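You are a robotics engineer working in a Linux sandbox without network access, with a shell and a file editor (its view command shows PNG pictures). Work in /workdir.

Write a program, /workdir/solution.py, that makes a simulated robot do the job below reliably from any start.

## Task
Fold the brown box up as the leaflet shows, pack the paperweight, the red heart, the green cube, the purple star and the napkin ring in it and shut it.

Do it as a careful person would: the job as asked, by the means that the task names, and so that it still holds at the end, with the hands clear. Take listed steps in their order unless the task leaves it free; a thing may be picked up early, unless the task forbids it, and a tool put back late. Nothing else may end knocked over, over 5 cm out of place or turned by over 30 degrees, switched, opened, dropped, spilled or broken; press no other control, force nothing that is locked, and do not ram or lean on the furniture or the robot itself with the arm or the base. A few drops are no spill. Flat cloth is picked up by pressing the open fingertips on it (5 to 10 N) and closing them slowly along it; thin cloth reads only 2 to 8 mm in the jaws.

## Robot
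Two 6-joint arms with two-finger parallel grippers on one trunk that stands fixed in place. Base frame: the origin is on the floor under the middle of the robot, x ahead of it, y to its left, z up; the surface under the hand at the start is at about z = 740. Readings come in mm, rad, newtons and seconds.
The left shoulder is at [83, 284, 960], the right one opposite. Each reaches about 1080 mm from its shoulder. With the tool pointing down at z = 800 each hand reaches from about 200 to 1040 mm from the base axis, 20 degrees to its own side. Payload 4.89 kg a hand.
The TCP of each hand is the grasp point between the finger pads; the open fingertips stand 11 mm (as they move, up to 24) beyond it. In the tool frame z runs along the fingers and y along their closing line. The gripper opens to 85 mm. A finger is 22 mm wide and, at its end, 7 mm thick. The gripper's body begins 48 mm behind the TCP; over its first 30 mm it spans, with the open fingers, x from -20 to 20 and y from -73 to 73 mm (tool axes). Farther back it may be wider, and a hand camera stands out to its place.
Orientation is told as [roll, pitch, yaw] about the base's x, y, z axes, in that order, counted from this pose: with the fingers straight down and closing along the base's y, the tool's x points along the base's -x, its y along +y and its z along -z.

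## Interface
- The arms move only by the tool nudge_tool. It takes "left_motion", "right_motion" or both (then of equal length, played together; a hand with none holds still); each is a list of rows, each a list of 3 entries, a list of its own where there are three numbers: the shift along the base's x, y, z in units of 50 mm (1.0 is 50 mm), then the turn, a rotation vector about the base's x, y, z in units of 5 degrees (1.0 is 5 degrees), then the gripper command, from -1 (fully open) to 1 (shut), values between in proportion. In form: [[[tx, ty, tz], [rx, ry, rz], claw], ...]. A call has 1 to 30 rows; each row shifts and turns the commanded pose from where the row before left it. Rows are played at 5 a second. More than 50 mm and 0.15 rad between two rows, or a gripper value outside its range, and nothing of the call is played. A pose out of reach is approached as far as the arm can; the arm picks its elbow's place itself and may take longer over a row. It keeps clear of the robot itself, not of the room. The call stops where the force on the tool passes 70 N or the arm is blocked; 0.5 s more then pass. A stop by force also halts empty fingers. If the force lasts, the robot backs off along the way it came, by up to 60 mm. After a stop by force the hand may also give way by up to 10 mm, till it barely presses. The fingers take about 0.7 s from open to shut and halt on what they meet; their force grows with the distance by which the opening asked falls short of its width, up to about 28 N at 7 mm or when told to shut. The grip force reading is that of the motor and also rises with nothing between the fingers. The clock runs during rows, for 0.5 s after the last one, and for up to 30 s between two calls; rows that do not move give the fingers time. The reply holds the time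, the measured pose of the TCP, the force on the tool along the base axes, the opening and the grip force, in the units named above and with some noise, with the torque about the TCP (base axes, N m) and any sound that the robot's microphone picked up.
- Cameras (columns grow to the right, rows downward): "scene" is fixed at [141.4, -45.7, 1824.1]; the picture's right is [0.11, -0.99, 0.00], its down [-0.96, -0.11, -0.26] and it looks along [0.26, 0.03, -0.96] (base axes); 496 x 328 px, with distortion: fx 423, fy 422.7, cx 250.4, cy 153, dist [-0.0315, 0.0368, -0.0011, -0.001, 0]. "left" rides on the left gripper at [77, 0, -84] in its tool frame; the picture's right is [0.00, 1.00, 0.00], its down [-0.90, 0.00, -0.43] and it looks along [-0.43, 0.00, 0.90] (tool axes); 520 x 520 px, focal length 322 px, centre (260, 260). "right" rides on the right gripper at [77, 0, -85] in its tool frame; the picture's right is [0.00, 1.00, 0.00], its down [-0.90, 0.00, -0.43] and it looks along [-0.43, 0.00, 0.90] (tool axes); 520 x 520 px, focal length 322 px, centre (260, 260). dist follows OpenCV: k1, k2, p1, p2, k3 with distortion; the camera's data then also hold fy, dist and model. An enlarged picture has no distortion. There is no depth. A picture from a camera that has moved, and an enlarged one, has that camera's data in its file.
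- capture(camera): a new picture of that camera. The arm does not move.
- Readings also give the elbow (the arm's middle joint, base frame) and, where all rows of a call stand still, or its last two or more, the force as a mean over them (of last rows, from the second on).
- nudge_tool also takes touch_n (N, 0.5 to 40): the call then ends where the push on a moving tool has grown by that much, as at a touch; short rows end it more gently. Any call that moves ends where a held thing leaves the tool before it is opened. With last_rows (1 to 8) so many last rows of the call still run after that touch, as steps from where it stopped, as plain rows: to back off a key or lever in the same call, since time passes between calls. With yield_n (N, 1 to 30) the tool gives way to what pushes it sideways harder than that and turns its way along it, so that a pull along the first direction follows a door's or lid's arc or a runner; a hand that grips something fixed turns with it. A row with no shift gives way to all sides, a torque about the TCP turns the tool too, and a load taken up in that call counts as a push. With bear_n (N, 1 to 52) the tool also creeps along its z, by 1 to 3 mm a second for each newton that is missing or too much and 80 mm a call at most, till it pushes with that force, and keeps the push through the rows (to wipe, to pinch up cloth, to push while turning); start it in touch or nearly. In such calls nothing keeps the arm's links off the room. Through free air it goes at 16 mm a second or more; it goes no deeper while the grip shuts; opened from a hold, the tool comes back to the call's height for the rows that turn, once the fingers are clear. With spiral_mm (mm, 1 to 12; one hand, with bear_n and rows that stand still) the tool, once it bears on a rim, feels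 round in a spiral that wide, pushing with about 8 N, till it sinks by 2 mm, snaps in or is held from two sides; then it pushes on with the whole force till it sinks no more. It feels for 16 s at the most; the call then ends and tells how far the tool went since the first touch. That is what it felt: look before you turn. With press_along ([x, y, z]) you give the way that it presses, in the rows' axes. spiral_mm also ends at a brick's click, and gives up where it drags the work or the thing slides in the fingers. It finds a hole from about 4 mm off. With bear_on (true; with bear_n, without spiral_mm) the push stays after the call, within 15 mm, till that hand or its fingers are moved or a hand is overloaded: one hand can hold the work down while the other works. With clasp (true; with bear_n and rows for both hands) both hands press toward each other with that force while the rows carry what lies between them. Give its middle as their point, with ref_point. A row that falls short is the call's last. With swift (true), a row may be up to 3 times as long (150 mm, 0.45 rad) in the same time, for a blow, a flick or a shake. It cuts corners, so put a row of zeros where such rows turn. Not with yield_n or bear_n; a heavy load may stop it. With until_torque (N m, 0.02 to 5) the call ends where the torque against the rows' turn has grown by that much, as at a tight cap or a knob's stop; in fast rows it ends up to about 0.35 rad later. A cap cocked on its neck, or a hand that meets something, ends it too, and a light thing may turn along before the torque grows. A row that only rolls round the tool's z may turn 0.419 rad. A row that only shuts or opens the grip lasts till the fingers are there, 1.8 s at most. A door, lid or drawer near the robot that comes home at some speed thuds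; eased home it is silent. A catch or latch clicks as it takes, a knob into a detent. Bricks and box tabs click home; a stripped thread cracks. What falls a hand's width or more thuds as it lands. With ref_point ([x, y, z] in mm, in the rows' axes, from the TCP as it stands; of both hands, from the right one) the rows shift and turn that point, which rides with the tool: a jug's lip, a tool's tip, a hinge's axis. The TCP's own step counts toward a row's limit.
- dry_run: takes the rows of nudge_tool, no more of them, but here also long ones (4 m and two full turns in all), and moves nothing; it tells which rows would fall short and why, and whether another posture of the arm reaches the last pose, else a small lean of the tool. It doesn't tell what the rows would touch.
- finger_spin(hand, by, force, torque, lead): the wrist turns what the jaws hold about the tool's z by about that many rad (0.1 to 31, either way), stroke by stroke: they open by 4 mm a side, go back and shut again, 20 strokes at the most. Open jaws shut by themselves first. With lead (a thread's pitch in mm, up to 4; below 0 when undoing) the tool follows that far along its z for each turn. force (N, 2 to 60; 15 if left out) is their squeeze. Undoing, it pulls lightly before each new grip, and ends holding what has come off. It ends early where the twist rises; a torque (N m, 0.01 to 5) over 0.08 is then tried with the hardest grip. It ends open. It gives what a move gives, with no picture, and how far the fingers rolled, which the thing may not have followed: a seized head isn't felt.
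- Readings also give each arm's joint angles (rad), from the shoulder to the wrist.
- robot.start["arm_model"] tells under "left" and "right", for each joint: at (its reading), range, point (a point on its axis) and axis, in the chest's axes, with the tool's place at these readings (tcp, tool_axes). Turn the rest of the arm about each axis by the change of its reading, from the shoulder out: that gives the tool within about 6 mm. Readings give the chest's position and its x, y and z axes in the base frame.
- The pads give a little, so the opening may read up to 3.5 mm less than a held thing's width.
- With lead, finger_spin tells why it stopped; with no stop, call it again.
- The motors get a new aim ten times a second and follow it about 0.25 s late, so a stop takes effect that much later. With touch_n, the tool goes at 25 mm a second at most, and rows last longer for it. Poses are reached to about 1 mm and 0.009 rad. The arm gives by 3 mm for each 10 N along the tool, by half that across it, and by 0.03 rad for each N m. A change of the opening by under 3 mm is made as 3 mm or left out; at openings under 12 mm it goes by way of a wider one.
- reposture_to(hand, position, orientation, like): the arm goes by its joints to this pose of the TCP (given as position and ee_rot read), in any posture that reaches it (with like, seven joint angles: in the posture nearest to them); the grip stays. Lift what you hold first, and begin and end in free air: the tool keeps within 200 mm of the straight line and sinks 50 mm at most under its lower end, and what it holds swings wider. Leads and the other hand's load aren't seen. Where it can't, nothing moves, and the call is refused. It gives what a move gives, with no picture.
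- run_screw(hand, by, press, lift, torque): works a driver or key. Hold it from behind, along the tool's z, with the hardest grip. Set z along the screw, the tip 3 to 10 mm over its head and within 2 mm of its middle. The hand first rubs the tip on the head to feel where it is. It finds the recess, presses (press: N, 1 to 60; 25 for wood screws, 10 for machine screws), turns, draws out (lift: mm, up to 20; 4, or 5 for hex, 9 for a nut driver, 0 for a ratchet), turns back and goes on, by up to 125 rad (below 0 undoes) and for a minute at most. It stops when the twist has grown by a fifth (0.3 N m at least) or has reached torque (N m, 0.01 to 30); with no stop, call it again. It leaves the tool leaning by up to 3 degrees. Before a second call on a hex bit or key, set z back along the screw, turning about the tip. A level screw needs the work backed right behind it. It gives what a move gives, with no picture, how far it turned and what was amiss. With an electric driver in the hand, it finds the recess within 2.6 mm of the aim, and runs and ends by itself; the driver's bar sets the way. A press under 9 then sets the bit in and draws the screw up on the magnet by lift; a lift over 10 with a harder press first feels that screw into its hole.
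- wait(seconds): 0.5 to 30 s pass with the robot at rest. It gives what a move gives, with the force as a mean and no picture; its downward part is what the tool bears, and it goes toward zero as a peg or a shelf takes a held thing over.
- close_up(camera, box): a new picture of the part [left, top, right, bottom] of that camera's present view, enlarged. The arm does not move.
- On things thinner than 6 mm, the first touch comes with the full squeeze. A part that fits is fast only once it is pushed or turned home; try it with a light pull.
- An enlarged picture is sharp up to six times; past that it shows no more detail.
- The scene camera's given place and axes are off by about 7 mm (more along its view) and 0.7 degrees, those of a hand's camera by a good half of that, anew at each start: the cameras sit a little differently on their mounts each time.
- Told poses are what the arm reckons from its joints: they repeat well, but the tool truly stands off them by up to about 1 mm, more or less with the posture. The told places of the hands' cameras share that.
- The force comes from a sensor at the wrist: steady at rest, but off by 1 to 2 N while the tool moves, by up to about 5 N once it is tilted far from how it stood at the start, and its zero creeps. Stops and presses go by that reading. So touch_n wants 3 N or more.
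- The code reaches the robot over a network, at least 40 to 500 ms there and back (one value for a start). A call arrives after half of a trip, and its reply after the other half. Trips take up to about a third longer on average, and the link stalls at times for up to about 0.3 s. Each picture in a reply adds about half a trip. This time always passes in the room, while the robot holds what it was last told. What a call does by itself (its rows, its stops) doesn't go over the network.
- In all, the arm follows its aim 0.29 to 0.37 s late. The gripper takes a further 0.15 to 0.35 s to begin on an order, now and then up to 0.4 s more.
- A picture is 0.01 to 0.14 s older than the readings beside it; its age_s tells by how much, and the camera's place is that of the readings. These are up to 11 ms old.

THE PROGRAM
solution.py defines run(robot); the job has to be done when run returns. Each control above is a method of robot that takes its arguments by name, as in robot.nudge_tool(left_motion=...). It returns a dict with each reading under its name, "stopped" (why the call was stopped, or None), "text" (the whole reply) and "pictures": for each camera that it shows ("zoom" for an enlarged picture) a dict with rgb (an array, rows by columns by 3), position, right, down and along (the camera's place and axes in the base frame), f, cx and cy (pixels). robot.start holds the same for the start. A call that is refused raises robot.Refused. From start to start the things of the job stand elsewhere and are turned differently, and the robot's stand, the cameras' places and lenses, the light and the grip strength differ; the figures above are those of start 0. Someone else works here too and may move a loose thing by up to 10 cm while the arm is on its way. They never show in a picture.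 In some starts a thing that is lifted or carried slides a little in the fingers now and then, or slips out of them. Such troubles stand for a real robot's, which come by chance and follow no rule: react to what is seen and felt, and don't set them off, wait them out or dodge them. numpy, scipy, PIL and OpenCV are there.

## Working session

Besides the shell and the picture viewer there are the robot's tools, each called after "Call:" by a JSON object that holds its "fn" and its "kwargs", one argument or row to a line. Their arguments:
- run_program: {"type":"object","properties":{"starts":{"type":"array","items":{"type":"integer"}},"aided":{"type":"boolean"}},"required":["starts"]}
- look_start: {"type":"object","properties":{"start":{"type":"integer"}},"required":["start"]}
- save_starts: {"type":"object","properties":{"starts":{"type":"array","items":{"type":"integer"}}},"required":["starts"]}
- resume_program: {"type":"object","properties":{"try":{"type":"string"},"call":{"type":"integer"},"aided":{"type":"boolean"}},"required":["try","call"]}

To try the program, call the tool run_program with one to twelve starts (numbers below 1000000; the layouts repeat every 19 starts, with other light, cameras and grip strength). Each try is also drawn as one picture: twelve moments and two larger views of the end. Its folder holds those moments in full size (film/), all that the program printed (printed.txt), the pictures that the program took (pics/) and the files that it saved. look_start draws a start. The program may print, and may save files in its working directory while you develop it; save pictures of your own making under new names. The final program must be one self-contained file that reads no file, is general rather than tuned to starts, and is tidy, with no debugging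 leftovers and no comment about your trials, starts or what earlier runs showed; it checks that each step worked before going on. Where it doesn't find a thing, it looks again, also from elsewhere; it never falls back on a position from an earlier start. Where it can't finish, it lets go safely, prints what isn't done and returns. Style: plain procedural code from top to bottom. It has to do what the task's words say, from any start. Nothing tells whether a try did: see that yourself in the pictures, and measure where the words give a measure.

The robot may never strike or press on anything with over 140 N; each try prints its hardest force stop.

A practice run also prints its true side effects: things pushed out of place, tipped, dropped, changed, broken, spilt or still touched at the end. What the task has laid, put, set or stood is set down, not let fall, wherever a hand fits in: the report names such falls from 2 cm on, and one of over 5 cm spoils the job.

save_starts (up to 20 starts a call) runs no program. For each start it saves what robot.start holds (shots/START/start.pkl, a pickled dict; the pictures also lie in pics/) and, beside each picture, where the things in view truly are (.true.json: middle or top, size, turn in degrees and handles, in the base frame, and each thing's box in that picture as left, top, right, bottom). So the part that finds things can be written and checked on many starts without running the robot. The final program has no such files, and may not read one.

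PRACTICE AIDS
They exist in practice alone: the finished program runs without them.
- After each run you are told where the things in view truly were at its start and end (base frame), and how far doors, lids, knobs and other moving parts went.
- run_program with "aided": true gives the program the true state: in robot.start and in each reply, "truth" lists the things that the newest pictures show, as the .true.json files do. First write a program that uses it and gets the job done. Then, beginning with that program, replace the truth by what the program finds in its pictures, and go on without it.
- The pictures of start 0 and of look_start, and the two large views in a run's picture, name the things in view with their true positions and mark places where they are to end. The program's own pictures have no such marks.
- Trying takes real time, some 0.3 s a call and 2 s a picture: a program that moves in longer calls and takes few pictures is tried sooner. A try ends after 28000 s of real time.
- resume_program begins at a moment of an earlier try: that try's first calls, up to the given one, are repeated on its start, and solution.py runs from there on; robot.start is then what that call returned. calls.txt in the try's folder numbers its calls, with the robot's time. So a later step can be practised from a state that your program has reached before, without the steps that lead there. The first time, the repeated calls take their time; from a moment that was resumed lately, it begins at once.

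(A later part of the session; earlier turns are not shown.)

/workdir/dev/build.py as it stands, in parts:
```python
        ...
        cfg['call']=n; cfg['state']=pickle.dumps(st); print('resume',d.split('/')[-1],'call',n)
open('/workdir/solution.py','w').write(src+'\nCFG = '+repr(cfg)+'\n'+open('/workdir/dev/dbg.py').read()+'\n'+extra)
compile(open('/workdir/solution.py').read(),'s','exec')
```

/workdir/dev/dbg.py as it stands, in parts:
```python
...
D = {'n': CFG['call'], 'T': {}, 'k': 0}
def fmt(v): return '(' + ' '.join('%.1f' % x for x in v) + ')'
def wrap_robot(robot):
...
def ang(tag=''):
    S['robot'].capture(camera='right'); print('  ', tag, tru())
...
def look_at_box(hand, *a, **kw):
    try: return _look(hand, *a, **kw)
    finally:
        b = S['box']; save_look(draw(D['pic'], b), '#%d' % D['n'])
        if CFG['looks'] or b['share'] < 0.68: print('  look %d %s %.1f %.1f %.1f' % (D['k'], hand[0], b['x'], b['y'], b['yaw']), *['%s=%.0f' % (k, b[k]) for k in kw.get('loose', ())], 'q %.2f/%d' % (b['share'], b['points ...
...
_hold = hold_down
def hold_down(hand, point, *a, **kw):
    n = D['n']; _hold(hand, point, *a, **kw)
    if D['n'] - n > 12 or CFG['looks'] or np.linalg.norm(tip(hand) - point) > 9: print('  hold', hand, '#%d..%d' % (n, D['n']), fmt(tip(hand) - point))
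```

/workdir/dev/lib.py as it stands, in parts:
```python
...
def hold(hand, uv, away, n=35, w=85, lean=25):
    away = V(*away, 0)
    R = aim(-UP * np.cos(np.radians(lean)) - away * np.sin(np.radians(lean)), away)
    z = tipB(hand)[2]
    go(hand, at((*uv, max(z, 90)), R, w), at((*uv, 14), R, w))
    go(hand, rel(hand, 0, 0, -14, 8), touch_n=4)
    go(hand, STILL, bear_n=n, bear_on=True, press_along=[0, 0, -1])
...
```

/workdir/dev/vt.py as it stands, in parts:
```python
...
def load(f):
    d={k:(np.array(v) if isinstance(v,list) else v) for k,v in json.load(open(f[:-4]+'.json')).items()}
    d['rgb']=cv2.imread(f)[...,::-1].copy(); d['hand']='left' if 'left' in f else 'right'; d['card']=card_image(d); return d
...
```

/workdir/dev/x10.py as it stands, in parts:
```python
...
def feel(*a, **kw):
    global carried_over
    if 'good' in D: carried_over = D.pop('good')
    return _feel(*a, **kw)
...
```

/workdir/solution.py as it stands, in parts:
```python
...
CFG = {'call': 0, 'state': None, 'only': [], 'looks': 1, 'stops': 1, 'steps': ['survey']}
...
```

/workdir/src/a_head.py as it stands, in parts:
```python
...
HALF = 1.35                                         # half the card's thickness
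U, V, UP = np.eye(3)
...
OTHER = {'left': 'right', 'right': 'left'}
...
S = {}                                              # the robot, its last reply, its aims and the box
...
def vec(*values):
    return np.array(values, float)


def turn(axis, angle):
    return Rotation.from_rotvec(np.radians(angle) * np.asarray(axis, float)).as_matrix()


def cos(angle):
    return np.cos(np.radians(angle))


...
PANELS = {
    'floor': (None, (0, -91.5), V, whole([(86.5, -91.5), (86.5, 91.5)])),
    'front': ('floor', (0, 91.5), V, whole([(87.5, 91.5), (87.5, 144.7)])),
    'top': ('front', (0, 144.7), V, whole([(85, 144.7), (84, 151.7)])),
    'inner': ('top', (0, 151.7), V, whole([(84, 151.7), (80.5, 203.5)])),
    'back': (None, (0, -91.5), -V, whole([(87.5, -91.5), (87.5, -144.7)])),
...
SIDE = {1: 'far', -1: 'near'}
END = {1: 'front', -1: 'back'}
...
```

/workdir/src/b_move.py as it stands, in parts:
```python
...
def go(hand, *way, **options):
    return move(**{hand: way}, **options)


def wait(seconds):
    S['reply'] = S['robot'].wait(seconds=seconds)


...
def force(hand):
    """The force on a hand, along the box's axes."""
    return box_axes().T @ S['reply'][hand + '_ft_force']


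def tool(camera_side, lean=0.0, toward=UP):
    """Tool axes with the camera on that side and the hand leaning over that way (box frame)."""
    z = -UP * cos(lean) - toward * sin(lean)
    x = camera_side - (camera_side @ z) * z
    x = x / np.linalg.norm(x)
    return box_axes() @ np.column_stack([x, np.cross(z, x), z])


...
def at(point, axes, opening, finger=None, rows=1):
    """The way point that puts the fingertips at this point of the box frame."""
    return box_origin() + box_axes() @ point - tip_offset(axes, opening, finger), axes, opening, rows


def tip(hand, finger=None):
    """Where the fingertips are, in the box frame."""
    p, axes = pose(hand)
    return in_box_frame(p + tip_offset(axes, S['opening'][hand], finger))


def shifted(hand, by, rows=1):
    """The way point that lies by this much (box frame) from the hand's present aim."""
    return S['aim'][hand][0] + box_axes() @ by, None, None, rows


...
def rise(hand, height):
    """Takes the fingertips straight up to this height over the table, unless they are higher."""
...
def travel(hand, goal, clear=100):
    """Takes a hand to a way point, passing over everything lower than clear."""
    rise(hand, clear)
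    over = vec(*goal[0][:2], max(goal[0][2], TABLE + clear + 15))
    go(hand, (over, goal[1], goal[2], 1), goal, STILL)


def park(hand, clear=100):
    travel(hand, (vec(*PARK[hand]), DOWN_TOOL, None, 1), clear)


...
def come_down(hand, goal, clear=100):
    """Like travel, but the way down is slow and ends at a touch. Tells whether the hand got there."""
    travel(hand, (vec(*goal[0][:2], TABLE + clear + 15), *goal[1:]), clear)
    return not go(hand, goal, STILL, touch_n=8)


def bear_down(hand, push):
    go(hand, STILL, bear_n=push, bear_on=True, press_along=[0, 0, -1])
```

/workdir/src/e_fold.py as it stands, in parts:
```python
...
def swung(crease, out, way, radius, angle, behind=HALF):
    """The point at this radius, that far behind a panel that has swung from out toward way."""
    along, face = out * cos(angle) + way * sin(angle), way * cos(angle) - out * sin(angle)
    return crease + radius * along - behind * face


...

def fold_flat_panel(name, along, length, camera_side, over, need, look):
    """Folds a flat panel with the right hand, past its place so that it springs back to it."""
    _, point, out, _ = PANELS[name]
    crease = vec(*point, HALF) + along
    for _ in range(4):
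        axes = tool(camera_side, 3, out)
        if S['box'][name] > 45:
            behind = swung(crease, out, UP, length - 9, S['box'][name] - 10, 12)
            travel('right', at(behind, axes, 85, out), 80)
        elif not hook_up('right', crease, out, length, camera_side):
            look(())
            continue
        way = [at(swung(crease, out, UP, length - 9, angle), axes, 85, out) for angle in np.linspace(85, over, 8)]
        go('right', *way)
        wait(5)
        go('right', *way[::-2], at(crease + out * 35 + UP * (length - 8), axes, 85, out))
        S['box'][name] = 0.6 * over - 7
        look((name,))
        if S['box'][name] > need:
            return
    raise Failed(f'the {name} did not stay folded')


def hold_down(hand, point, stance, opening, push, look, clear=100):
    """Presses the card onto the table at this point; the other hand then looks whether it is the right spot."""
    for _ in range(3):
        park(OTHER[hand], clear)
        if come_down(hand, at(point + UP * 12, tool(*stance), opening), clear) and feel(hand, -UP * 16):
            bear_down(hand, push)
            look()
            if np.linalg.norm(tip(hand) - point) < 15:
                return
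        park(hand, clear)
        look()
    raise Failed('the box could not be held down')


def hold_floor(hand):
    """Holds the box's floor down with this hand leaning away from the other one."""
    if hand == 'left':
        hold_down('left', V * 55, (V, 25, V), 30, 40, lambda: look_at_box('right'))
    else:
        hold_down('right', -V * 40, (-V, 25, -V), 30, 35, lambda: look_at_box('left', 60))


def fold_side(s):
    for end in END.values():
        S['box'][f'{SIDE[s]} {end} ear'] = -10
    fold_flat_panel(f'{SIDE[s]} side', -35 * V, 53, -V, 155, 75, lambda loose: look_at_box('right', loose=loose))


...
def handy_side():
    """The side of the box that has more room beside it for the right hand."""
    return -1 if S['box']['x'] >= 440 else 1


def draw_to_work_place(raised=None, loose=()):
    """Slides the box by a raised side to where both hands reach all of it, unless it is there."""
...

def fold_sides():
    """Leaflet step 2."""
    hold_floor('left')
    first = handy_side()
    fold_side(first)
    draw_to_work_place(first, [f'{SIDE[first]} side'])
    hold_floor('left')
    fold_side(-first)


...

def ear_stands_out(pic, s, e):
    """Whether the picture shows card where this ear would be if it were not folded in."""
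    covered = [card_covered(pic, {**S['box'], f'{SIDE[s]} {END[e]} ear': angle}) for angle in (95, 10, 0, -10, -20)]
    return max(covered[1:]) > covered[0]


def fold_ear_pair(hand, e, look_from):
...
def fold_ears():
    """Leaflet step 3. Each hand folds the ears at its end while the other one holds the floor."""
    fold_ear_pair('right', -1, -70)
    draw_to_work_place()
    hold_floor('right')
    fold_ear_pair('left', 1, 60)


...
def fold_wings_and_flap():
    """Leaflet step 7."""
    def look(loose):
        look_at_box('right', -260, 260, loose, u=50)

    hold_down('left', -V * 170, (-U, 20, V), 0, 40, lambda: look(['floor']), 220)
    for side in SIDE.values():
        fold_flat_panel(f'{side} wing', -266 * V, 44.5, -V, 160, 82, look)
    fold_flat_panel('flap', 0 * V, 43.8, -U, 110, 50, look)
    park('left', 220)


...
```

```bash
cd /workdir && cp -r src dev/src_070 && python3 - <<'E'
p='src/e_fold.py'; s=open(p).read()
def rep(a,b):
    global s
    assert s.count(a)==1,a
    s=s.replace(a,b)
rep('''def fold_flat_panel(name, along, length, camera_side, over, need, look):
    """Folds a flat panel with the right hand, past its place so that it springs back to it."""
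    _, point, out, _ = PANELS[name]
    crease = vec(*point, HALF) + along
    for _ in range(4):
        axes''','''def fold_flat_panel(name, along, length, camera_side, over, need, hold, look):
    """Folds a flat panel with the right hand, past its place so that it springs back to it."""
    _, point, out, _ = PANELS[name]
    crease = vec(*point, HALF) + along
    for _ in range(4):
        hold()
        axes''')
rep('''    """Presses the card onto the table at this point; the other hand then looks whether it is the right spot."""
    for _ in range(3):
        park(OTHER[hand], clear)
        if come_down(hand, at(point + UP * 12, tool(*stance), opening), clear) and feel(hand, -UP * 16):
            bear_down(hand, push)
            look()
            if np.linalg.norm(tip(hand) - point) < 15:
                return
''','''    """Presses the card onto the table at this point, unless the hand is there; the other hand looks at it."""
    def holds():
        return np.linalg.norm(tip(hand) - point) < 15

    if holds():
        return
    for _ in range(3):
        park(OTHER[hand], clear)
        if come_down(hand, at(point + UP * 12, tool(*stance), opening), clear) and feel(hand, -UP * 16):
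            bear_down(hand, push)
            look()
            if holds():
                return
''')
rep('''    fold_flat_panel(f'{SIDE[s]} side', -35 * V, 53, -V, 155, 75, lambda loose: look_at_box('right', loose=loose))
''','''    fold_flat_panel(f'{SIDE[s]} side', -35 * V, 53, -V, 155, 68,
                    lambda: hold_floor('left'), lambda loose: look_at_box('right', loose=loose))
''')
rep('''    hold_floor('left')
    first = handy_side()
    fold_side(first)
    draw_to_work_place(first, [f'{SIDE[first]} side'])
    hold_floor('left')
    fold_side(-first)''','''    hold_floor('left')
    first = handy_side()
    fold_side(first)
    draw_to_work_place(first, [f'{SIDE[first]} side'])
    fold_side(-first)''')
rep('''    for _ in range(3):
        jammed = [''','''    for _ in range(3):
        hold_floor(OTHER[hand])
        jammed = [''')
rep('''    draw_to_work_place()
    hold_floor('right')
    fold_ear_pair('left', 1, 60)''','''    draw_to_work_place()
    fold_ear_pair('left', 1, 60)''')
rep('''    for _ in range(3):
        look_at_box('left', 60, 240)
        if hook_up''','''    for _ in range(3):
        look_at_box('left', 60, 240)
        hold_floor('right')
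        if hook_up''')
rep('''    hold_down('left', -V * 170, (-U, 20, V), 0, 40, lambda: look(['floor']), 220)
    for side in SIDE.values():
        fold_flat_panel(f'{side} wing', -266 * V, 44.5, -V, 160, 82, look)
    fold_flat_panel('flap', 0 * V, 43.8, -U, 110, 50, look)
''','''    def hold():
        hold_down('left', -V * 170, (-U, 20, V), 0, 40, lambda: look(['floor']), 220)

    for side in SIDE.values():
        fold_flat_panel(f'{side} wing', -266 * V, 44.5, -V, 160, 82, hold, look)
    fold_flat_panel('flap', 0 * V, 43.8, -U, 110, 50, hold, look)
''')
open(p,'w').write(s)
p='dev/dbg.py'; s=open(p).read()
rep("""    if D['n'] - n > 12 or CFG['looks'] or np.linalg.norm(tip(hand) - point) > 9: print('  hold', hand, '#%d..%d' % (n, D['n']), fmt(tip(hand) - point))""",
"""    if D['n'] - n > 12 or CFG['looks'] or np.linalg.norm(tip(hand) - point) > 11 or (D['n'] > n and was < 60): print('  hold', hand, '#%d..%d' % (n, D['n']), 'was %.0f' % was, fmt(tip(hand) - point))""")
rep("""    n = D['n']; _hold(hand""","""    n = D['n']; was = np.linalg.norm(tip(hand) - point); _hold(hand""")
open(p,'w').write(s)
E
cat > dev/x14.py <<'E'
_run = run
_begin = begin
def run(robot):
    global begin
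    st = pickle.loads(CFG['state']); CFG['state'] = None; D['n'] = 85
    def begin(r):
        _begin(r)
        S.update(mount=st['mount'], tones=st['tones'])
        S['opening']['left'] = 30
        S['box'].update({'x': 441, 'y': -257, 'yaw': -2, 'far side': 75, 'near side': 83, 'near front ear': -7, 'near back ear': -7})
        look_at_box('right', loose=['far side'])
    _run(robot)
E
python3 dev/build.py fold_ears: 071_start1910:fold_sides looks=1 stops=0 only=side,front x=x14.py
```

```text
resume 071_start1910 call 17
```

Call:
{"fn": "resume_program", "kwargs": {
  "try": "070_start1910",
  "call": 85,
  "aided": true
}}

```text
start 1910: the program ran to its end; ended at 403 s after 55 calls; force stops 0; side effects: box is still touched; picture: runs/075_start1910/film.png
truly, at the start (base frame, mm): brown box middle [499.0, -239.0, 741.0], turned 155.0 degrees; paperweight middle [390.0, 87.0, 757.0], turned -8.0 degrees; brown box inside top [499.0, -241.0, 743.0], turned 155.0 degrees; red heart middle [321.0, 140.0, 757.0], turned 3.0 degrees; green cube middle [403.0, 174.0, 762.0], turned 14.0 degrees; purple star middle [333.0, 230.0, 757.0], turned 25.0 degrees; napkin ring middle [415.0, 261.0, 759.0], turned 36.0 degrees; box leaflet middle [797.0, -197.0, 873.0], turned -77.0 degrees; brown box left side middle [602.0, -286.0, 741.0], turned to 0.0 degrees (shut 90.0, open 0.0); brown box left front ear middle [651.0, -179.0, 741.0], turned to -0.0 degrees (shut 90.0, open 0.0); brown box left back ear middle [553.0, -393.0, 741.0], turned to 0.0 degrees (shut 90.0, open 0.0); teal t-shirt middle [707.0, 469.0, 786.0], its own corners (two of the hem, then the upper outer ends) [[712.0, 496.0, 786.0], [614.0, 458.0, 741.0],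 [690.0, 495.0, 741.0], [780.0, 349.0, 741.0]], the middle of its top edge [695.0, 440.0, 747.0], 12% lying open; brown box front wall middle [549.0, -131.0, 741.0], turned to -0.0 degrees (shut 90.0, open 0.0); brown box wall top middle [561.0, -104.0, 741.0], turned to -0.0 degrees (shut 90.0, open 0.0); brown box back wall middle [450.0, -347.0, 741.0], turned to -0.0 degrees (shut 90.0, open 0.0); brown box inner wall middle [573.0, -77.0, 741.0], turned to -0.0 degrees (shut 90.0, open 0.0)
truly, at the end (base frame, mm): brown box middle [439.0, -252.0, 741.0], turned 180.0 degrees; paperweight middle [390.0, 87.0, 757.0], turned -8.0 degrees; brown box inside top [439.0, -254.0, 743.0], turned 180.0 degrees; red heart middle [321.0, 140.0, 757.0], turned 3.0 degrees; green cube middle [403.0, 174.0, 762.0], turned 14.0 degrees; purple star middle [333.0, 230.0, 757.0], turned 25.0 degrees; napkin ring middle [415.0, 261.0, 759.0], turned 36.0 degrees; brown box back wall middle [439.0, -370.0, 742.0], turned to 0.3 degrees (shut 90.0, open 0.0); brown box right back ear middle [377.0, -340.0, 773.0], turned to 90.9 degrees (shut 90.0, open 0.0); brown box right side middle [348.0, -252.0, 768.0], turned to 79.7 degrees (shut 90.0, open 0.0); brown box left back ear middle [537.0, -345.0, 779.0], turned to 80.6 degrees (shut 90.0, open 0.0); brown box left side middle [550.0, -252.0, 753.0], turned to 26.1 degrees (shut 90.0, open 0.0); brown box right front ear middle [377.0, -164.0, 773.0], turned to 90.6 degrees (shut 90.0, open 0.0); brown box front wall middle [440.0, -134.0, 742.0], turned to 0.4 degrees (shut 90.0, open 0.0); brown box lid middle [439.0, -483.0, 742.0], turned to -0.3 degrees (shut 90.0, open 0.0); brown box wall top middle [440.0, -104.0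, 742.0], turned to -0.0 degrees (shut 90.0, open 0.0)
truly, parts that move: brown box left side turns from 90 (shut) to 0 (open) degrees: 0 at the start, 0 to 125.3 on the way, 26.1 at the end; brown box left front ear turns from 90 (shut) to 0 (open) degrees: -0 at the start, -1.6 to -0 on the way, -1.3 at the end; brown box left back ear turns from 90 (shut) to 0 (open) degrees: 0 at the start, 0 to 155.1 on the way, 80.6 at the end; brown box front wall turns from 90 (shut) to 0 (open) degrees: -0 at the start, -0 to 0.5 on the way, 0.4 at the end; brown box wall top turns from 90 (shut) to 0 (open) degrees: -0 at the start, -0 to -0 on the way, -0 at the end; brown box back wall turns from 90 (shut) to 0 (open) degrees: -0 at the start, -0 to 0.3 on the way, 0.3 at the end; brown box inner wall turns from 90 (shut) to 0 (open) degrees: -0 at the start, -0 to -0 on the way, -0 at the end; brown box right side turns from 90 (shut) to 0 (open) degrees: 83.5 at the start, 79 to 83.5 on the way, 79.7 at the end
  look 1 r 441.1 -258.2 -1.7 far side=74 q 0.97/196 | true 441 -257 -2 t0 LS=73 RFE=-7 RS=84
== fold_ears #87 x=441 y=-258 yaw=-2 far side=74 near side=83 
  hold left #87..87 was 8 (6.5 -3.9 -1.1)
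  look 2 r 440.6 -251.5 -1.6 far side=59 near side=79 q 0.94/200 | true 440 -251 -1 t0 LS=58 RFE=-7 RS=79
  look 3 r 440.2 -252.1 -1.6 q 0.91/214 | true 440 -251 -1 t0 LS=58 RFE=-7 RS=79
  look 4 l 440.5 -252.8 -1.6 q 0.81/124 | true 440 -251 -1 t0 LS=58 RFE=-7 RS=79
  hold right #105..112 was 282 (0.6 1.3 6.8)
  look 5 l 438.4 -253.5 -0.4 far side=30 near side=80 q 0.70/114 | true 439 -252 0 t0 LFE=-2 LS=29 RFE=91 RS=80
  hold right #124..124 was 7 (1.4 0.9 6.6)
  look 6 l 438.8 -253.6 -0.3 far side=29 near side=80 q 0.70/112 | true 439 -252 0 t0 LS=27 RFE=91 RS=80
  hold right #131..131 was 7 (1.3 1.0 6.7)
  look 7 l 439.2 -253.6 -0.2 far side=23 near side=80 q 0.72/113 | true 439 -252 0 t0 LS=26 RFE=91 RS=80
line 674, in fold_ear_pair < line 681, in fold_ears < line 1274, in run <run_path>.Failed: the front ears did not fold in
#138 {'left': ('(-0.8 60.1 280.1)', '(-0.2 0.5 -1.1)'), 'right': ('(1.3 -39.0 6.0)', '(-3.4 -0.6 34.7)')}
```

```bash
cd /workdir && cat > dev/x15.py <<'E'
def st(tag):
    r = S['robot'].capture(camera='right')
    a = {t['name'][10:]: t['now'] for t in r['truth'] if 'moves' in t}
    print(tag, 'tip', fmt(tip('right')), 'F', fmt(force('right')), [a.get(k) for k in ('left side', 'left back ear')])
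def run(robot):
    stt = pickle.loads(CFG['state'])
    begin(wrap_robot(robot))
    S.update(mount=stt['mount'], tones=stt['tones'])
    S['opening']['left'] = 30
    S['box'].update({'x': 441, 'y': -258, 'yaw': -1.7, 'far side': 74, 'near side': 83, 'near front ear': -7, 'near back ear': -7})
    s, e, hand = 1, -1, 'right'
    name, out, inward = f'{SIDE[s]} {END[e]} ear', e * V, -s * U
    def peg(angle, behind=12):
        crease = vec(s * 86.5, e * 88.5, np.interp(angle, (0, 90), (11, 16)))
        return at(swung(crease, out, inward, 40, angle, behind), tool(-U, np.interp(angle, (0, 90), (45, 0)), out), 0)
    travel(hand, peg(-38), 80); st('start')
    A = np.linspace(-38, 160, 15)
    for a in A[1:]:
        go(hand, peg(a), touch_n=12); st('%.0f' % a)
    wait(5); st('waited')
    for a in A[:8:-1]:
        go(hand, peg(a)); st('back %.0f' % a)
    go(hand, peg(75, 16)); st('75')
    rise(hand, 80); st('risen')
E
python3 dev/build.py fold_ears: 071_start1910:fold_sides looks=1 stops=0 only=side,front x=x15.py
```

```text
resume 071_start1910 call 17
```

Call:
{"fn": "resume_program", "kwargs": {
  "try": "070_start1910",
  "call": 85,
  "aided": true
}}

```text
start 1910: the program ran to its end; ended at 277 s after 48 calls; force stops 0; side effects: box is still touched; picture: runs/076_start1910/film.png
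truly, at the start (base frame, mm): brown box middle [499.0, -239.0, 741.0], turned 155.0 degrees; paperweight middle [390.0, 87.0, 757.0], turned -8.0 degrees; brown box inside top [499.0, -241.0, 743.0], turned 155.0 degrees; red heart middle [321.0, 140.0, 757.0], turned 3.0 degrees; green cube middle [403.0, 174.0, 762.0], turned 14.0 degrees; purple star middle [333.0, 230.0, 757.0], turned 25.0 degrees; napkin ring middle [415.0, 261.0, 759.0], turned 36.0 degrees; box leaflet middle [797.0, -197.0, 873.0], turned -77.0 degrees; brown box left side middle [602.0, -286.0, 741.0], turned to 0.0 degrees (shut 90.0, open 0.0); brown box left front ear middle [651.0, -179.0, 741.0], turned to -0.0 degrees (shut 90.0, open 0.0); brown box left back ear middle [553.0, -393.0, 741.0], turned to 0.0 degrees (shut 90.0, open 0.0); teal t-shirt middle [707.0, 469.0, 786.0], its own corners (two of the hem, then the upper outer ends) [[712.0, 496.0, 786.0], [614.0, 458.0, 741.0], [690.0, 495.0, 741.0], [780.0, 349.0, 741.0]], the middle of its top edge [695.0, 440.0, 747.0], 12% lying open; brown box front wall middle [549.0, -131.0, 741.0], turned to -0.0 degrees (shut 90.0, open 0.0); brown box wall top middle [561.0, -104.0, 741.0], turned to -0.0 degrees (shut 90.0, open 0.0); brown box back wall middle [450.0, -347.0, 741.0], turned to -0.0 degrees (shut 90.0, open 0.0); brown box inner wall middle [573.0, -77.0, 741.0], turned to -0.0 degrees (shut 90.0, open 0.0)
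truly, at the end (base frame, mm): brown box middle [441.0, -252.0, 741.0], turned 179.0 degrees; paperweight middle [390.0, 87.0, 757.0], turned -8.0 degrees; brown box inside top [441.0, -253.0, 743.0], turned 179.0 degrees; green cube middle [403.0, 174.0, 762.0], turned 14.0 degrees; brown box front wall middle [444.0, -133.0, 742.0], turned to 0.1 degrees (shut 90.0, open 0.0); brown box left back ear middle [509.0, -342.0, 777.0], turned to 88.8 degrees (shut 90.0, open 0.0); brown box wall top middle [444.0, -103.0, 742.0], turned to -0.0 degrees (shut 90.0, open 0.0); brown box left side middle [538.0, -254.0, 766.0], turned to 66.9 degrees (shut 90.0, open 0.0); brown box left front ear middle [541.0, -136.0, 766.0], turned to 0.0 degrees (shut 90.0, open 0.0); brown box right side middle [352.0, -250.0, 768.0], turned to 83.4 degrees (shut 90.0, open 0.0); brown box back wall middle [439.0, -370.0, 741.0], turned to 0.0 degrees (shut 90.0, open 0.0); brown box right front ear middle [351.0, -132.0, 767.0], turned to -6.6 degrees (shut 90.0, open 0.0); brown box inner wall middle [445.0, -74.0, 742.0], turned to -0.0 degrees (shut 90.0, open 0.0); brown box lid middle [436.0, -483.0, 741.0], turned to -0.0 degrees (shut 90.0, open 0.0); brown box left lid wing middle [539.0, -489.0, 742.0], turned to 0.1 degrees (shut 90.0, open 0.0); brown box right back ear middle [346.0, -367.0, 767.0], turned to -6.5 degrees (shut 90.0, open 0.0)
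truly, parts that move: brown box left side turns from 90 (shut) to 0 (open) degrees: 0 at the start, 0 to 80.7 on the way, 66.9 at the end; brown box left front ear turns from 90 (shut) to 0 (open) degrees: -0 at the start, -0 to -0 on the way, 0 at the end; brown box left back ear turns from 90 (shut) to 0 (open) degrees: 0 at the start, 0 to 155 on the way, 88.8 at the end; brown box front wall turns from 90 (shut) to 0 (open) degrees: -0 at the start, -0 to 0.1 on the way, 0.1 at the end; brown box wall top turns from 90 (shut) to 0 (open) degrees: -0 at the start, -0 to -0 on the way, -0 at the end; brown box back wall turns from 90 (shut) to 0 (open) degrees: -0 at the start, -0 to 0.1 on the way, 0 at the end; brown box inner wall turns from 90 (shut) to 0 (open) degrees: -0 at the start, -0 to -0 on the way, -0 at the end; brown box right side turns from 90 (shut) to 0 (open) degrees: 83.5 at the start, 83.4 to 83.5 on the way, 83.4 at the end
start tip (121.0 -112.4 10.9) F (-0.8 -1.1 0.6) [72.9, 0.3]
-24 tip (114.0 -119.7 11.0) F (-0.5 -0.6 0.5) [72.9, 0.3]
-10 tip (105.4 -125.5 10.6) F (-0.2 -0.9 0.2) [72.9, 5.7]
4 tip (95.4 -129.3 11.4) F (1.0 -0.8 0.0) [73.0, 13.7]
19 tip (85.8 -130.2 11.9) F (0.2 -1.3 -0.1) [73.5, 24.3]
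33 tip (74.9 -129.1 13.1) F (0.3 -1.2 -0.3) [73.8, 37.5]
47 tip (65.6 -124.5 13.4) F (0.4 -1.3 -0.8) [74.5, 51.2]
61 tip (57.3 -118.0 14.0) F (-0.1 -1.4 -0.6) [74.1, 65.1]
75 tip (51.0 -110.4 16.0) F (0.1 -2.1 0.6) [76.3, 78.8]
89 tip (46.7 -101.1 16.2) F (0.1 -1.7 1.5) [79.8, 99.5]
103 tip (44.3 -91.0 16.3) F (-1.5 -0.9 1.4) [80.5, 107.4]
118 tip (45.0 -81.0 16.0) F (0.0 -1.3 0.4) [79.3, 118.1]
132 tip (49.0 -70.8 15.5) F (-0.1 -1.3 -0.3) [74.2, 129.9]
146 tip (53.8 -62.4 15.9) F (-0.8 -1.1 -0.1) [71.5, 141.8]
160 tip (61.4 -54.9 16.0) F (-0.7 -0.7 -0.2) [68.4, 155.0]
waited tip (61.6 -55.1 15.9) F (-0.7 -0.0 0.0) [68.3, 152.7]
back 160 tip (61.7 -55.1 15.8) F (-0.7 -0.0 -0.2) [68.3, 152.3]
back 146 tip (54.5 -61.9 15.6) F (-0.8 -0.5 -0.3) [68.3, 137.7]
back 132 tip (49.0 -70.8 16.2) F (0.2 -0.1 0.1) [68.3, 124.2]
back 118 tip (45.8 -80.9 15.9) F (0.1 0.1 0.8) [68.5, 116.5]
back 103 tip (45.0 -90.8 16.6) F (-0.9 0.7 2.0) [68.8, 107.6]
back 89 tip (46.4 -100.5 17.8) F (-2.2 0.8 5.0) [67.5, 97.4]
75 tip (52.0 -113.7 15.4) F (0.2 -0.2 0.1) [66.9, 88.8]
risen tip (51.3 -114.1 79.4) F (-0.2 -0.5 -0.7) [66.9, 88.8]
```

```bash
cd /workdir && python3 - <<'E'
s=open('dev/x15.py').read()
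s=s.replace("""[a.get(k) for k in ('left side', 'left back ear')])""","""[a.get(k) for k in ('left side', 'left back ear')], D['T']['brown box']['centre'][:2], fmt(force('left')), fmt(tip('left')))""")
s=s.replace("""        return at(swung(crease, out, inward, 40, angle, behind), tool""","""        foot = vec(s * 86.5, 0, HALF)
        return at(foot + turn(s * V, 82 - S['box']['far side']) @ (swung(crease, out, inward, 40, angle, behind) - foot), tool""")
s=s.replace("    travel(hand, peg(-38), 80)","    st('before'); travel(hand, peg(-38), 80)")
s=s.replace("""    for a in A[1:]:
        go(hand, peg(a), touch_n=12); st('%.0f' % a)""","""    for aa in (A[1:5], A[5:9], A[9:11], A[11:]):
        go(hand, *[peg(a) for a in aa], touch_n=12); st('%.0f' % aa[-1])""")
s=s.replace("""    for a in A[:8:-1]:
        go(hand, peg(a)); st('back %.0f' % a)
    go(hand, peg(75, 16)); st('75')""","""    go(hand, *[peg(a) for a in A[:8:-1]], peg(75, 16)); st('75')""")
open('dev/x15.py','w').write(s)
E
python3 dev/build.py fold_ears: 071_start1910:fold_sides looks=1 stops=1 only=side,front x=x15.py
```

```text
resume 071_start1910 call 17
```

Call:
{"fn": "resume_program", "kwargs": {
  "try": "070_start1910",
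  "call": 85,
  "aided": true
}}

```text
start 1910: the program ran to its end; ended at 252 s after 17 calls; force stops 0; side effects: box is still touched; picture: runs/077_start1910/film.png
truly, at the start (base frame, mm): brown box middle [499.0, -239.0, 741.0], turned 155.0 degrees; paperweight middle [390.0, 87.0, 757.0], turned -8.0 degrees; brown box inside top [499.0, -241.0, 743.0], turned 155.0 degrees; red heart middle [321.0, 140.0, 757.0], turned 3.0 degrees; green cube middle [403.0, 174.0, 762.0], turned 14.0 degrees; purple star middle [333.0, 230.0, 757.0], turned 25.0 degrees; napkin ring middle [415.0, 261.0, 759.0], turned 36.0 degrees; box leaflet middle [797.0, -197.0, 873.0], turned -77.0 degrees; brown box left side middle [602.0, -286.0, 741.0], turned to 0.0 degrees (shut 90.0, open 0.0); brown box left front ear middle [651.0, -179.0, 741.0], turned to -0.0 degrees (shut 90.0, open 0.0); brown box left back ear middle [553.0, -393.0, 741.0], turned to 0.0 degrees (shut 90.0, open 0.0); teal t-shirt middle [707.0, 469.0, 786.0], its own corners (two of the hem, then the upper outer ends) [[712.0, 496.0, 786.0], [614.0, 458.0, 741.0], [690.0, 495.0, 741.0], [780.0, 349.0, 741.0]], the middle of its top edge [695.0, 440.0, 747.0], 12% lying open; brown box front wall middle [549.0, -131.0, 741.0], turned to -0.0 degrees (shut 90.0, open 0.0); brown box wall top middle [561.0, -104.0, 741.0], turned to -0.0 degrees (shut 90.0, open 0.0); brown box back wall middle [450.0, -347.0, 741.0], turned to -0.0 degrees (shut 90.0, open 0.0); brown box inner wall middle [573.0, -77.0, 741.0], turned to -0.0 degrees (shut 90.0, open 0.0)
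truly, at the end (base frame, mm): brown box middle [441.0, -253.0, 741.0], turned 178.0 degrees; paperweight middle [390.0, 87.0, 757.0], turned -8.0 degrees; brown box inside top [441.0, -254.0, 743.0], turned 178.0 degrees; green cube middle [403.0, 174.0, 762.0], turned 14.0 degrees; brown box front wall middle [444.0, -134.0, 742.0], turned to 0.1 degrees (shut 90.0, open 0.0); brown box left back ear middle [507.0, -342.0, 777.0], turned to 92.0 degrees (shut 90.0, open 0.0); brown box wall top middle [445.0, -104.0, 742.0], turned to -0.0 degrees (shut 90.0, open 0.0); brown box left side middle [537.0, -255.0, 766.0], turned to 68.4 degrees (shut 90.0, open 0.0); brown box left front ear middle [540.0, -138.0, 766.0], turned to 0.0 degrees (shut 90.0, open 0.0); brown box right side middle [351.0, -250.0, 768.0], turned to 83.4 degrees (shut 90.0, open 0.0); brown box back wall middle [438.0, -371.0, 741.0], turned to 0.0 degrees (shut 90.0, open 0.0); brown box right front ear middle [351.0, -133.0, 767.0], turned to -6.6 degrees (shut 90.0, open 0.0); brown box inner wall middle [446.0, -75.0, 742.0], turned to -0.0 degrees (shut 90.0, open 0.0); brown box lid middle [434.0, -484.0, 742.0], turned to -0.0 degrees (shut 90.0, open 0.0); brown box left lid wing middle [537.0, -490.0, 742.0], turned to 0.1 degrees (shut 90.0, open 0.0); brown box right back ear middle [345.0, -367.0, 767.0], turned to -6.5 degrees (shut 90.0, open 0.0)
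truly, parts that move: brown box left side turns from 90 (shut) to 0 (open) degrees: 0 at the start, 0 to 74.4 on the way, 68.4 at the end; brown box left front ear turns from 90 (shut) to 0 (open) degrees: -0 at the start, -0 to -0 on the way, 0 at the end; brown box left back ear turns from 90 (shut) to 0 (open) degrees: 0 at the start, 0 to 155.9 on the way, 92 at the end; brown box front wall turns from 90 (shut) to 0 (open) degrees: -0 at the start, -0 to 0.1 on the way, 0.1 at the end; brown box wall top turns from 90 (shut) to 0 (open) degrees: -0 at the start, -0 to -0 on the way, -0 at the end; brown box back wall turns from 90 (shut) to 0 (open) degrees: -0 at the start, -0 to 0.1 on the way, 0 at the end; brown box inner wall turns from 90 (shut) to 0 (open) degrees: -0 at the start, -0 to -0 on the way, -0 at the end; brown box right side turns from 90 (shut) to 0 (open) degrees: 83.5 at the start, 83.4 to 83.5 on the way, 83.4 at the end
before tip (9.0 -72.9 280.1) F (-0.2 -0.1 -0.4) [72.9, 0.3] [441.0, -257.0] (-3.5 -0.9 39.5) (6.5 50.9 -1.0)
start tip (121.7 -112.1 6.3) F (-1.0 -1.0 0.1) [72.9, 0.3] [441.0, -257.0] (-3.6 -0.8 40.0) (6.5 51.0 -0.8)
19 tip (87.3 -130.4 12.1) F (0.4 -2.2 0.4) [73.3, 22.9] [441.0, -257.0] (-3.4 -0.6 40.2) (6.5 51.0 -0.9)
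75 tip (53.4 -110.3 20.2) F (0.8 -1.6 -0.8) [74.4, 77.5] [441.0, -257.0] (-3.0 -1.4 39.3) (6.6 50.9 -1.1)
103 tip (47.8 -91.1 21.7) F (0.1 -1.4 0.1) [74.3, 104.5] [441.0, -257.0] (-2.7 -1.8 38.5) (6.6 50.8 -1.3)
160 tip (63.7 -55.2 19.2) F (-0.8 -1.0 -0.2) [68.5, 155.9] [441.0, -257.0] (-2.5 -1.7 38.5) (6.6 50.7 -1.5)
waited tip (63.8 -55.3 19.3) F (-1.2 -0.6 -0.3) [68.4, 155.8] [441.0, -257.0] (-2.0 -2.6 37.5) (6.7 50.4 -2.0)
75 tip (54.2 -114.2 19.4) F (-0.1 -0.6 -0.5) [68.4, 92.1] [441.0, -257.0] (-1.4 -5.3 38.1) (6.8 50.3 -2.6)
risen tip (54.2 -114.8 79.8) F (0.0 -0.2 -0.9) [68.4, 92.0] [441.0, -253.0] (1.4 -7.7 18.7) (6.5 49.5 -14.7)
```

```bash
cd /workdir && python3 - <<'E'
p='src/e_fold.py'; s=open(p).read()
def rep(a,b):
    global s
    assert s.count(a)==1,a
    s=s.replace(a,b)
rep('''    name, out, inward = f'{SIDE[s]} {END[e]} ear', e * V, -s * U

    def peg(angle, behind=12):
        crease = vec(s * 86.5, e * 88.5, np.interp(angle, (0, 90), (11, 16)))
''','''    name, out, inward = f'{SIDE[s]} {END[e]} ear', e * V, -s * U
    lifted = 40 * max(cos(S['box'][f'{SIDE[s]} side']) - 0.15, 0)      # a side that leans out lifts its ear

    def peg(angle, behind=12):
        crease = vec(s * 86.5, e * 88.5, np.interp(angle, (0, 90), (11, 16 + lifted)))
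''')
open(p,'w').write(s)
E
python3 dev/build.py fold_ears: 071_start1910:fold_sides looks=1 stops=0 only=side,front x=x14.py
```

```text
resume 071_start1910 call 17
```

Call:
{"fn": "resume_program", "kwargs": {
  "try": "070_start1910",
  "call": 85,
  "aided": true
}}

```text
start 1910: the program ran to its end; ended at 448 s after 86 calls; force stops 1, the hardest at 75 N; side effects: box is still touched; box roll is still touched; box inner is still touched; picture: runs/078_start1910/film.png
truly, at the start (base frame, mm): brown box middle [499.0, -239.0, 741.0], turned 155.0 degrees; paperweight middle [390.0, 87.0, 757.0], turned -8.0 degrees; brown box inside top [499.0, -241.0, 743.0], turned 155.0 degrees; red heart middle [321.0, 140.0, 757.0], turned 3.0 degrees; green cube middle [403.0, 174.0, 762.0], turned 14.0 degrees; purple star middle [333.0, 230.0, 757.0], turned 25.0 degrees; napkin ring middle [415.0, 261.0, 759.0], turned 36.0 degrees; box leaflet middle [797.0, -197.0, 873.0], turned -77.0 degrees; brown box left side middle [602.0, -286.0, 741.0], turned to 0.0 degrees (shut 90.0, open 0.0); brown box left front ear middle [651.0, -179.0, 741.0], turned to -0.0 degrees (shut 90.0, open 0.0); brown box left back ear middle [553.0, -393.0, 741.0], turned to 0.0 degrees (shut 90.0, open 0.0); teal t-shirt middle [707.0, 469.0, 786.0], its own corners (two of the hem, then the upper outer ends) [[712.0, 496.0, 786.0], [614.0, 458.0, 741.0], [690.0, 495.0, 741.0], [780.0, 349.0, 741.0]], the middle of its top edge [695.0, 440.0, 747.0], 12% lying open; brown box front wall middle [549.0, -131.0, 741.0], turned to -0.0 degrees (shut 90.0, open 0.0); brown box wall top middle [561.0, -104.0, 741.0], turned to -0.0 degrees (shut 90.0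, open 0.0); brown box back wall middle [450.0, -347.0, 741.0], turned to -0.0 degrees (shut 90.0, open 0.0); brown box inner wall middle [573.0, -77.0, 741.0], turned to -0.0 degrees (shut 90.0, open 0.0)
truly, at the end (base frame, mm): brown box middle [442.0, -251.0, 741.0], turned 179.0 degrees; paperweight middle [390.0, 87.0, 757.0], turned -8.0 degrees; brown box inside top [442.0, -253.0, 743.0], turned 179.0 degrees; red heart middle [321.0, 140.0, 757.0], turned 3.0 degrees; brown box wall top middle [443.0, -167.0, 797.0], turned to 39.2 degrees (shut 90.0, open 0.0); brown box inner wall middle [443.0, -195.0, 798.0], turned to 48.0 degrees (shut 90.0, open 0.0); brown box front wall middle [443.0, -162.0, 768.0], turned to 94.8 degrees (shut 90.0, open 0.0); brown box right front ear middle [374.0, -182.0, 771.0], turned to 132.5 degrees (shut 90.0, open 0.0); brown box right back ear middle [379.0, -338.0, 772.0], turned to 90.8 degrees (shut 90.0, open 0.0); brown box back wall middle [440.0, -369.0, 742.0], turned to 0.3 degrees (shut 90.0, open 0.0); brown box left back ear middle [503.0, -341.0, 773.0], turned to 89.5 degrees (shut 90.0, open 0.0); brown box right side middle [351.0, -250.0, 768.0], turned to 80.9 degrees (shut 90.0, open 0.0); brown box left side middle [533.0, -253.0, 768.0], turned to 80.3 degrees (shut 90.0, open 0.0); brown box left front ear middle [512.0, -183.0, 771.0], turned to 130.8 degrees (shut 90.0, open 0.0); brown box lid middle [439.0, -482.0, 742.0], turned to -0.3 degrees (shut 90.0, open 0.0); brown box right lid wing middle [336.0, -484.0, 742.0], turned to 0.2 degrees (shut 90.0, open 0.0)
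truly, parts that move: brown box left side turns from 90 (shut) to 0 (open) degrees: 0 at the start, 0 to 81.5 on the way, 80.3 at the end; brown box left front ear turns from 90 (shut) to 0 (open) degrees: -0 at the start, -0 to 153.3 on the way, 130.8 at the end; brown box left back ear turns from 90 (shut) to 0 (open) degrees: 0 at the start, 0 to 152.7 on the way, 89.5 at the end; brown box front wall turns from 90 (shut) to 0 (open) degrees: -0 at the start, -0.1 to 98.2 on the way, 94.8 at the end; brown box wall top turns from 90 (shut) to 0 (open) degrees: -0 at the start, -0 to 41.2 on the way, 39.2 at the end; brown box back wall turns from 90 (shut) to 0 (open) degrees: -0 at the start, -0 to 0.5 on the way, 0.3 at the end; brown box inner wall turns from 90 (shut) to 0 (open) degrees: -0 at the start, -0 to 72 on the way, 48 at the end; brown box right side turns from 90 (shut) to 0 (open) degrees: 83.5 at the start, 74.9 to 83.5 on the way, 80.9 at the end
  look 1 r 441.2 -258.4 -1.7 far side=74 q 0.97/196 | true 441 -257 -2 t0 LS=73 RFE=-7 RS=84
== fold_ears #87 x=441 y=-258 yaw=-2 far side=74 near side=83 
  hold left #87..87 was 7 (6.2 -3.7 -1.1)
  look 2 r 440.4 -251.5 -1.6 far side=68 near side=79 q 0.98/210 | true 440 -251 -1 t0 LS=68 RFE=-7 RS=79
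  look 3 r 440.3 -252.0 -1.6 q 0.95/222 | true 440 -251 -1 t0 LS=68 RFE=-7 RS=79
  look 4 l 440.9 -252.2 -1.6 q 0.83/122 | true 441 -251 -1 t0 LS=68 RFE=-7 RS=79
  hold right #104..111 was 281 (0.6 0.1 5.9)
  look 5 l 441.2 -251.9 -1.4 far side=67 near side=79 q 0.89/139 | true 441 -251 -1 t0 LFE=90 LS=67 RFE=92 RS=79
== raise_front_wall #123 
  look 6 l 441.2 -252.5 -1.4 q 0.85/134 | true 441 -251 -1 t0 LFE=90 LS=67 RFE=92 RS=79
  hold right #125..125 was 6 (0.9 -0.0 5.7)
  hook True #125..149 (0.1 139.0 80.7) (-1.1 1.4 -0.5)
  look 7 l 442.1 -253.4 -1.4 front=51 q 0.73/122 | true 442 -253 -1 t0 FW=46 LFE=90 LS=67 RFE=92 RS=79
== roll_inner_wall #154 front=51 
== lock_inner_wall #167 
line 152, in move < line 161, in go < line 722, in lock_inner_wall < line 1275, in run <run_path>.Failed: a hand was stopped: stopped in row 8 (left hand): the force on the tool passed its limit at 75 N (the readings are from after the stop); the commanded pose is now the measured one
#169 {'left': ('(-24.3 78.8 59.0)', '(-2.5 4.2 7.0)'), 'right': ('(0.6 -38.7 6.6)', '(-1.4 0.5 7.5)')}
```

```bash
cd /workdir; python3 - <<'E'
import glob,pickle
rows=[]
for d in sorted(glob.glob('runs/0[4-6]*')):
    try:
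        a=pickle.load(open(d+'/state_fold_ears.pkl','rb'))[1]['box']; b=pickle.load(open(d+'/state_raise_front_wall.pkl','rb'))[1]['box']
    except Exception: continue
    print(d[5:], '%.0f %.0f -> %.0f %.0f'%(a['far side'],a['near side'],b['far side'],b['near side']), end=' | ')
E
```

```text
045_start0 84 84 -> 80 80 | 045_start12 85 84 -> 79 80 | 045_start4 85 84 -> 80 79 | 045_start7 85 84 -> 80 78 | 046_start10 85 83 -> 81 78 | 046_start15 86 84 -> 81 79 | 046_start18 85 81 -> 82 77 | 046_start6 85 83 -> 82 78 | 046_start9 85 84 -> 80 79 | 047_start20 85 83 -> 80 77 | 047_start21 84 84 -> 80 80 | 047_start22 85 83 -> 81 79 | 047_start24 85 82 -> 79 77 | 047_start27 85 83 -> 81 78 | 047_start30 85 85 -> 80 81 | 048_start14 84 86 -> 80 81 | 049_start13 85 83 -> 82 78 | 053_start12 86 84 -> 80 81 | 053_start13 85 83 -> 81 78 | 053_start16 86 84 -> 81 79 | 056_start19 85 84 -> 80 79 | 056_start25 85 84 -> 80 79 | 056_start29 86 83 -> 81 78 | 056_start32 86 82 -> 82 79 | 056_start35 85 84 -> 80 79 | 056_start37 85 82 -> 82 79 | 065_start40 85 83 -> 80 79 | 065_start404 85 83 -> 81 78 | 065_start47 85 82 -> 81 79 | 069_start40 85 83 -> 80 79 | 069_start404 85 83 -> 80 80 | 069_start47 85 83 -> 81 78 | 
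```

```bash
cd /workdir && python3 - <<'E'
p='src/e_fold.py'; s=open(p).read()
i=s.index('def fold_sides():'); j=s.index('def ear_stands_out')
new='''def beside_ear(s, e, angle, behind):
    """The way point with the shut fingers behind an ear. They are low, or they would tip the side and jam it."""
    crease = vec(s * 86.5, e * 88.5, np.interp(angle, (0, 90), (11, 16)))
    axes = tool(-U, np.interp(angle, (0, 90), (45, 0)), e * V)
    return at(swung(crease, e * V, -s * U, 40, angle, behind), axes, 0)


def bend_ears_back(s):
    """Frees a side whose ears have stuck on the front and back walls and kept it from being overbent."""
    for hand, e in (('left', 1), ('right', -1)):
        hold_floor(OTHER[hand])
        way = [beside_ear(s, e, angle, -12) for angle in np.linspace(15, -35, 5)]
        travel(hand, way[0], 80)
        go(hand, *way[1:], touch_n=12)
        wait(3)
        go(hand, *way[::-1])


def fold_sides():
    """Leaflet step 2."""
    first = handy_side()
    hold_floor('left')
    fold_side(first, 65)
    draw_to_work_place(first, [f'{SIDE[first]} side'])
    fold_side(-first, 65)
    for s, side in SIDE.items():
        if S['box'][f'{side} side'] < 79:
            bend_ears_back(s)
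            fold_side(s, 78)


def fold_ear(hand, s, e):
    """Swings an ear in, past its place. Tells whether it went freely."""
    way = [beside_ear(s, e, angle, 12) for angle in np.linspace(-38, 160, 15)]
    travel(hand, way[0], 80)
    if go(hand, *way[1:], touch_n=12):
        go(hand, shifted(hand, (e * V + s * U) * 6, 2))
        return False
    wait(5)
    go(hand, *way[:8:-1], beside_ear(s, e, 75, 16))
    S['box'][f'{SIDE[s]} {END[e]} ear'] = 95
    return True


'''
s=s[:i]+new+s[j:]
def rep(a,b):
    global s
    assert s.count(a)==1,a
    s=s.replace(a,b)
rep("def fold_side(s):","def fold_side(s, need):")
rep("155, 68,","155, need,")
open(p,'w').write(s)
s=open('dev/x14.py').read()
s=s.replace("        look_at_box('right', loose=['far side'])\n","""        look_at_box('right', loose=['far side'])
        bend_ears_back(1); ang('bent back'); fold_side(1, 78)
""")
open('dev/x14.py','w').write(s)
E
python3 dev/build.py fold_ears:lock_inner_wall 071_start1910:fold_sides looks=1 stops=0 only=side,front,ear x=x14.py
```

```text
resume 071_start1910 call 17
```

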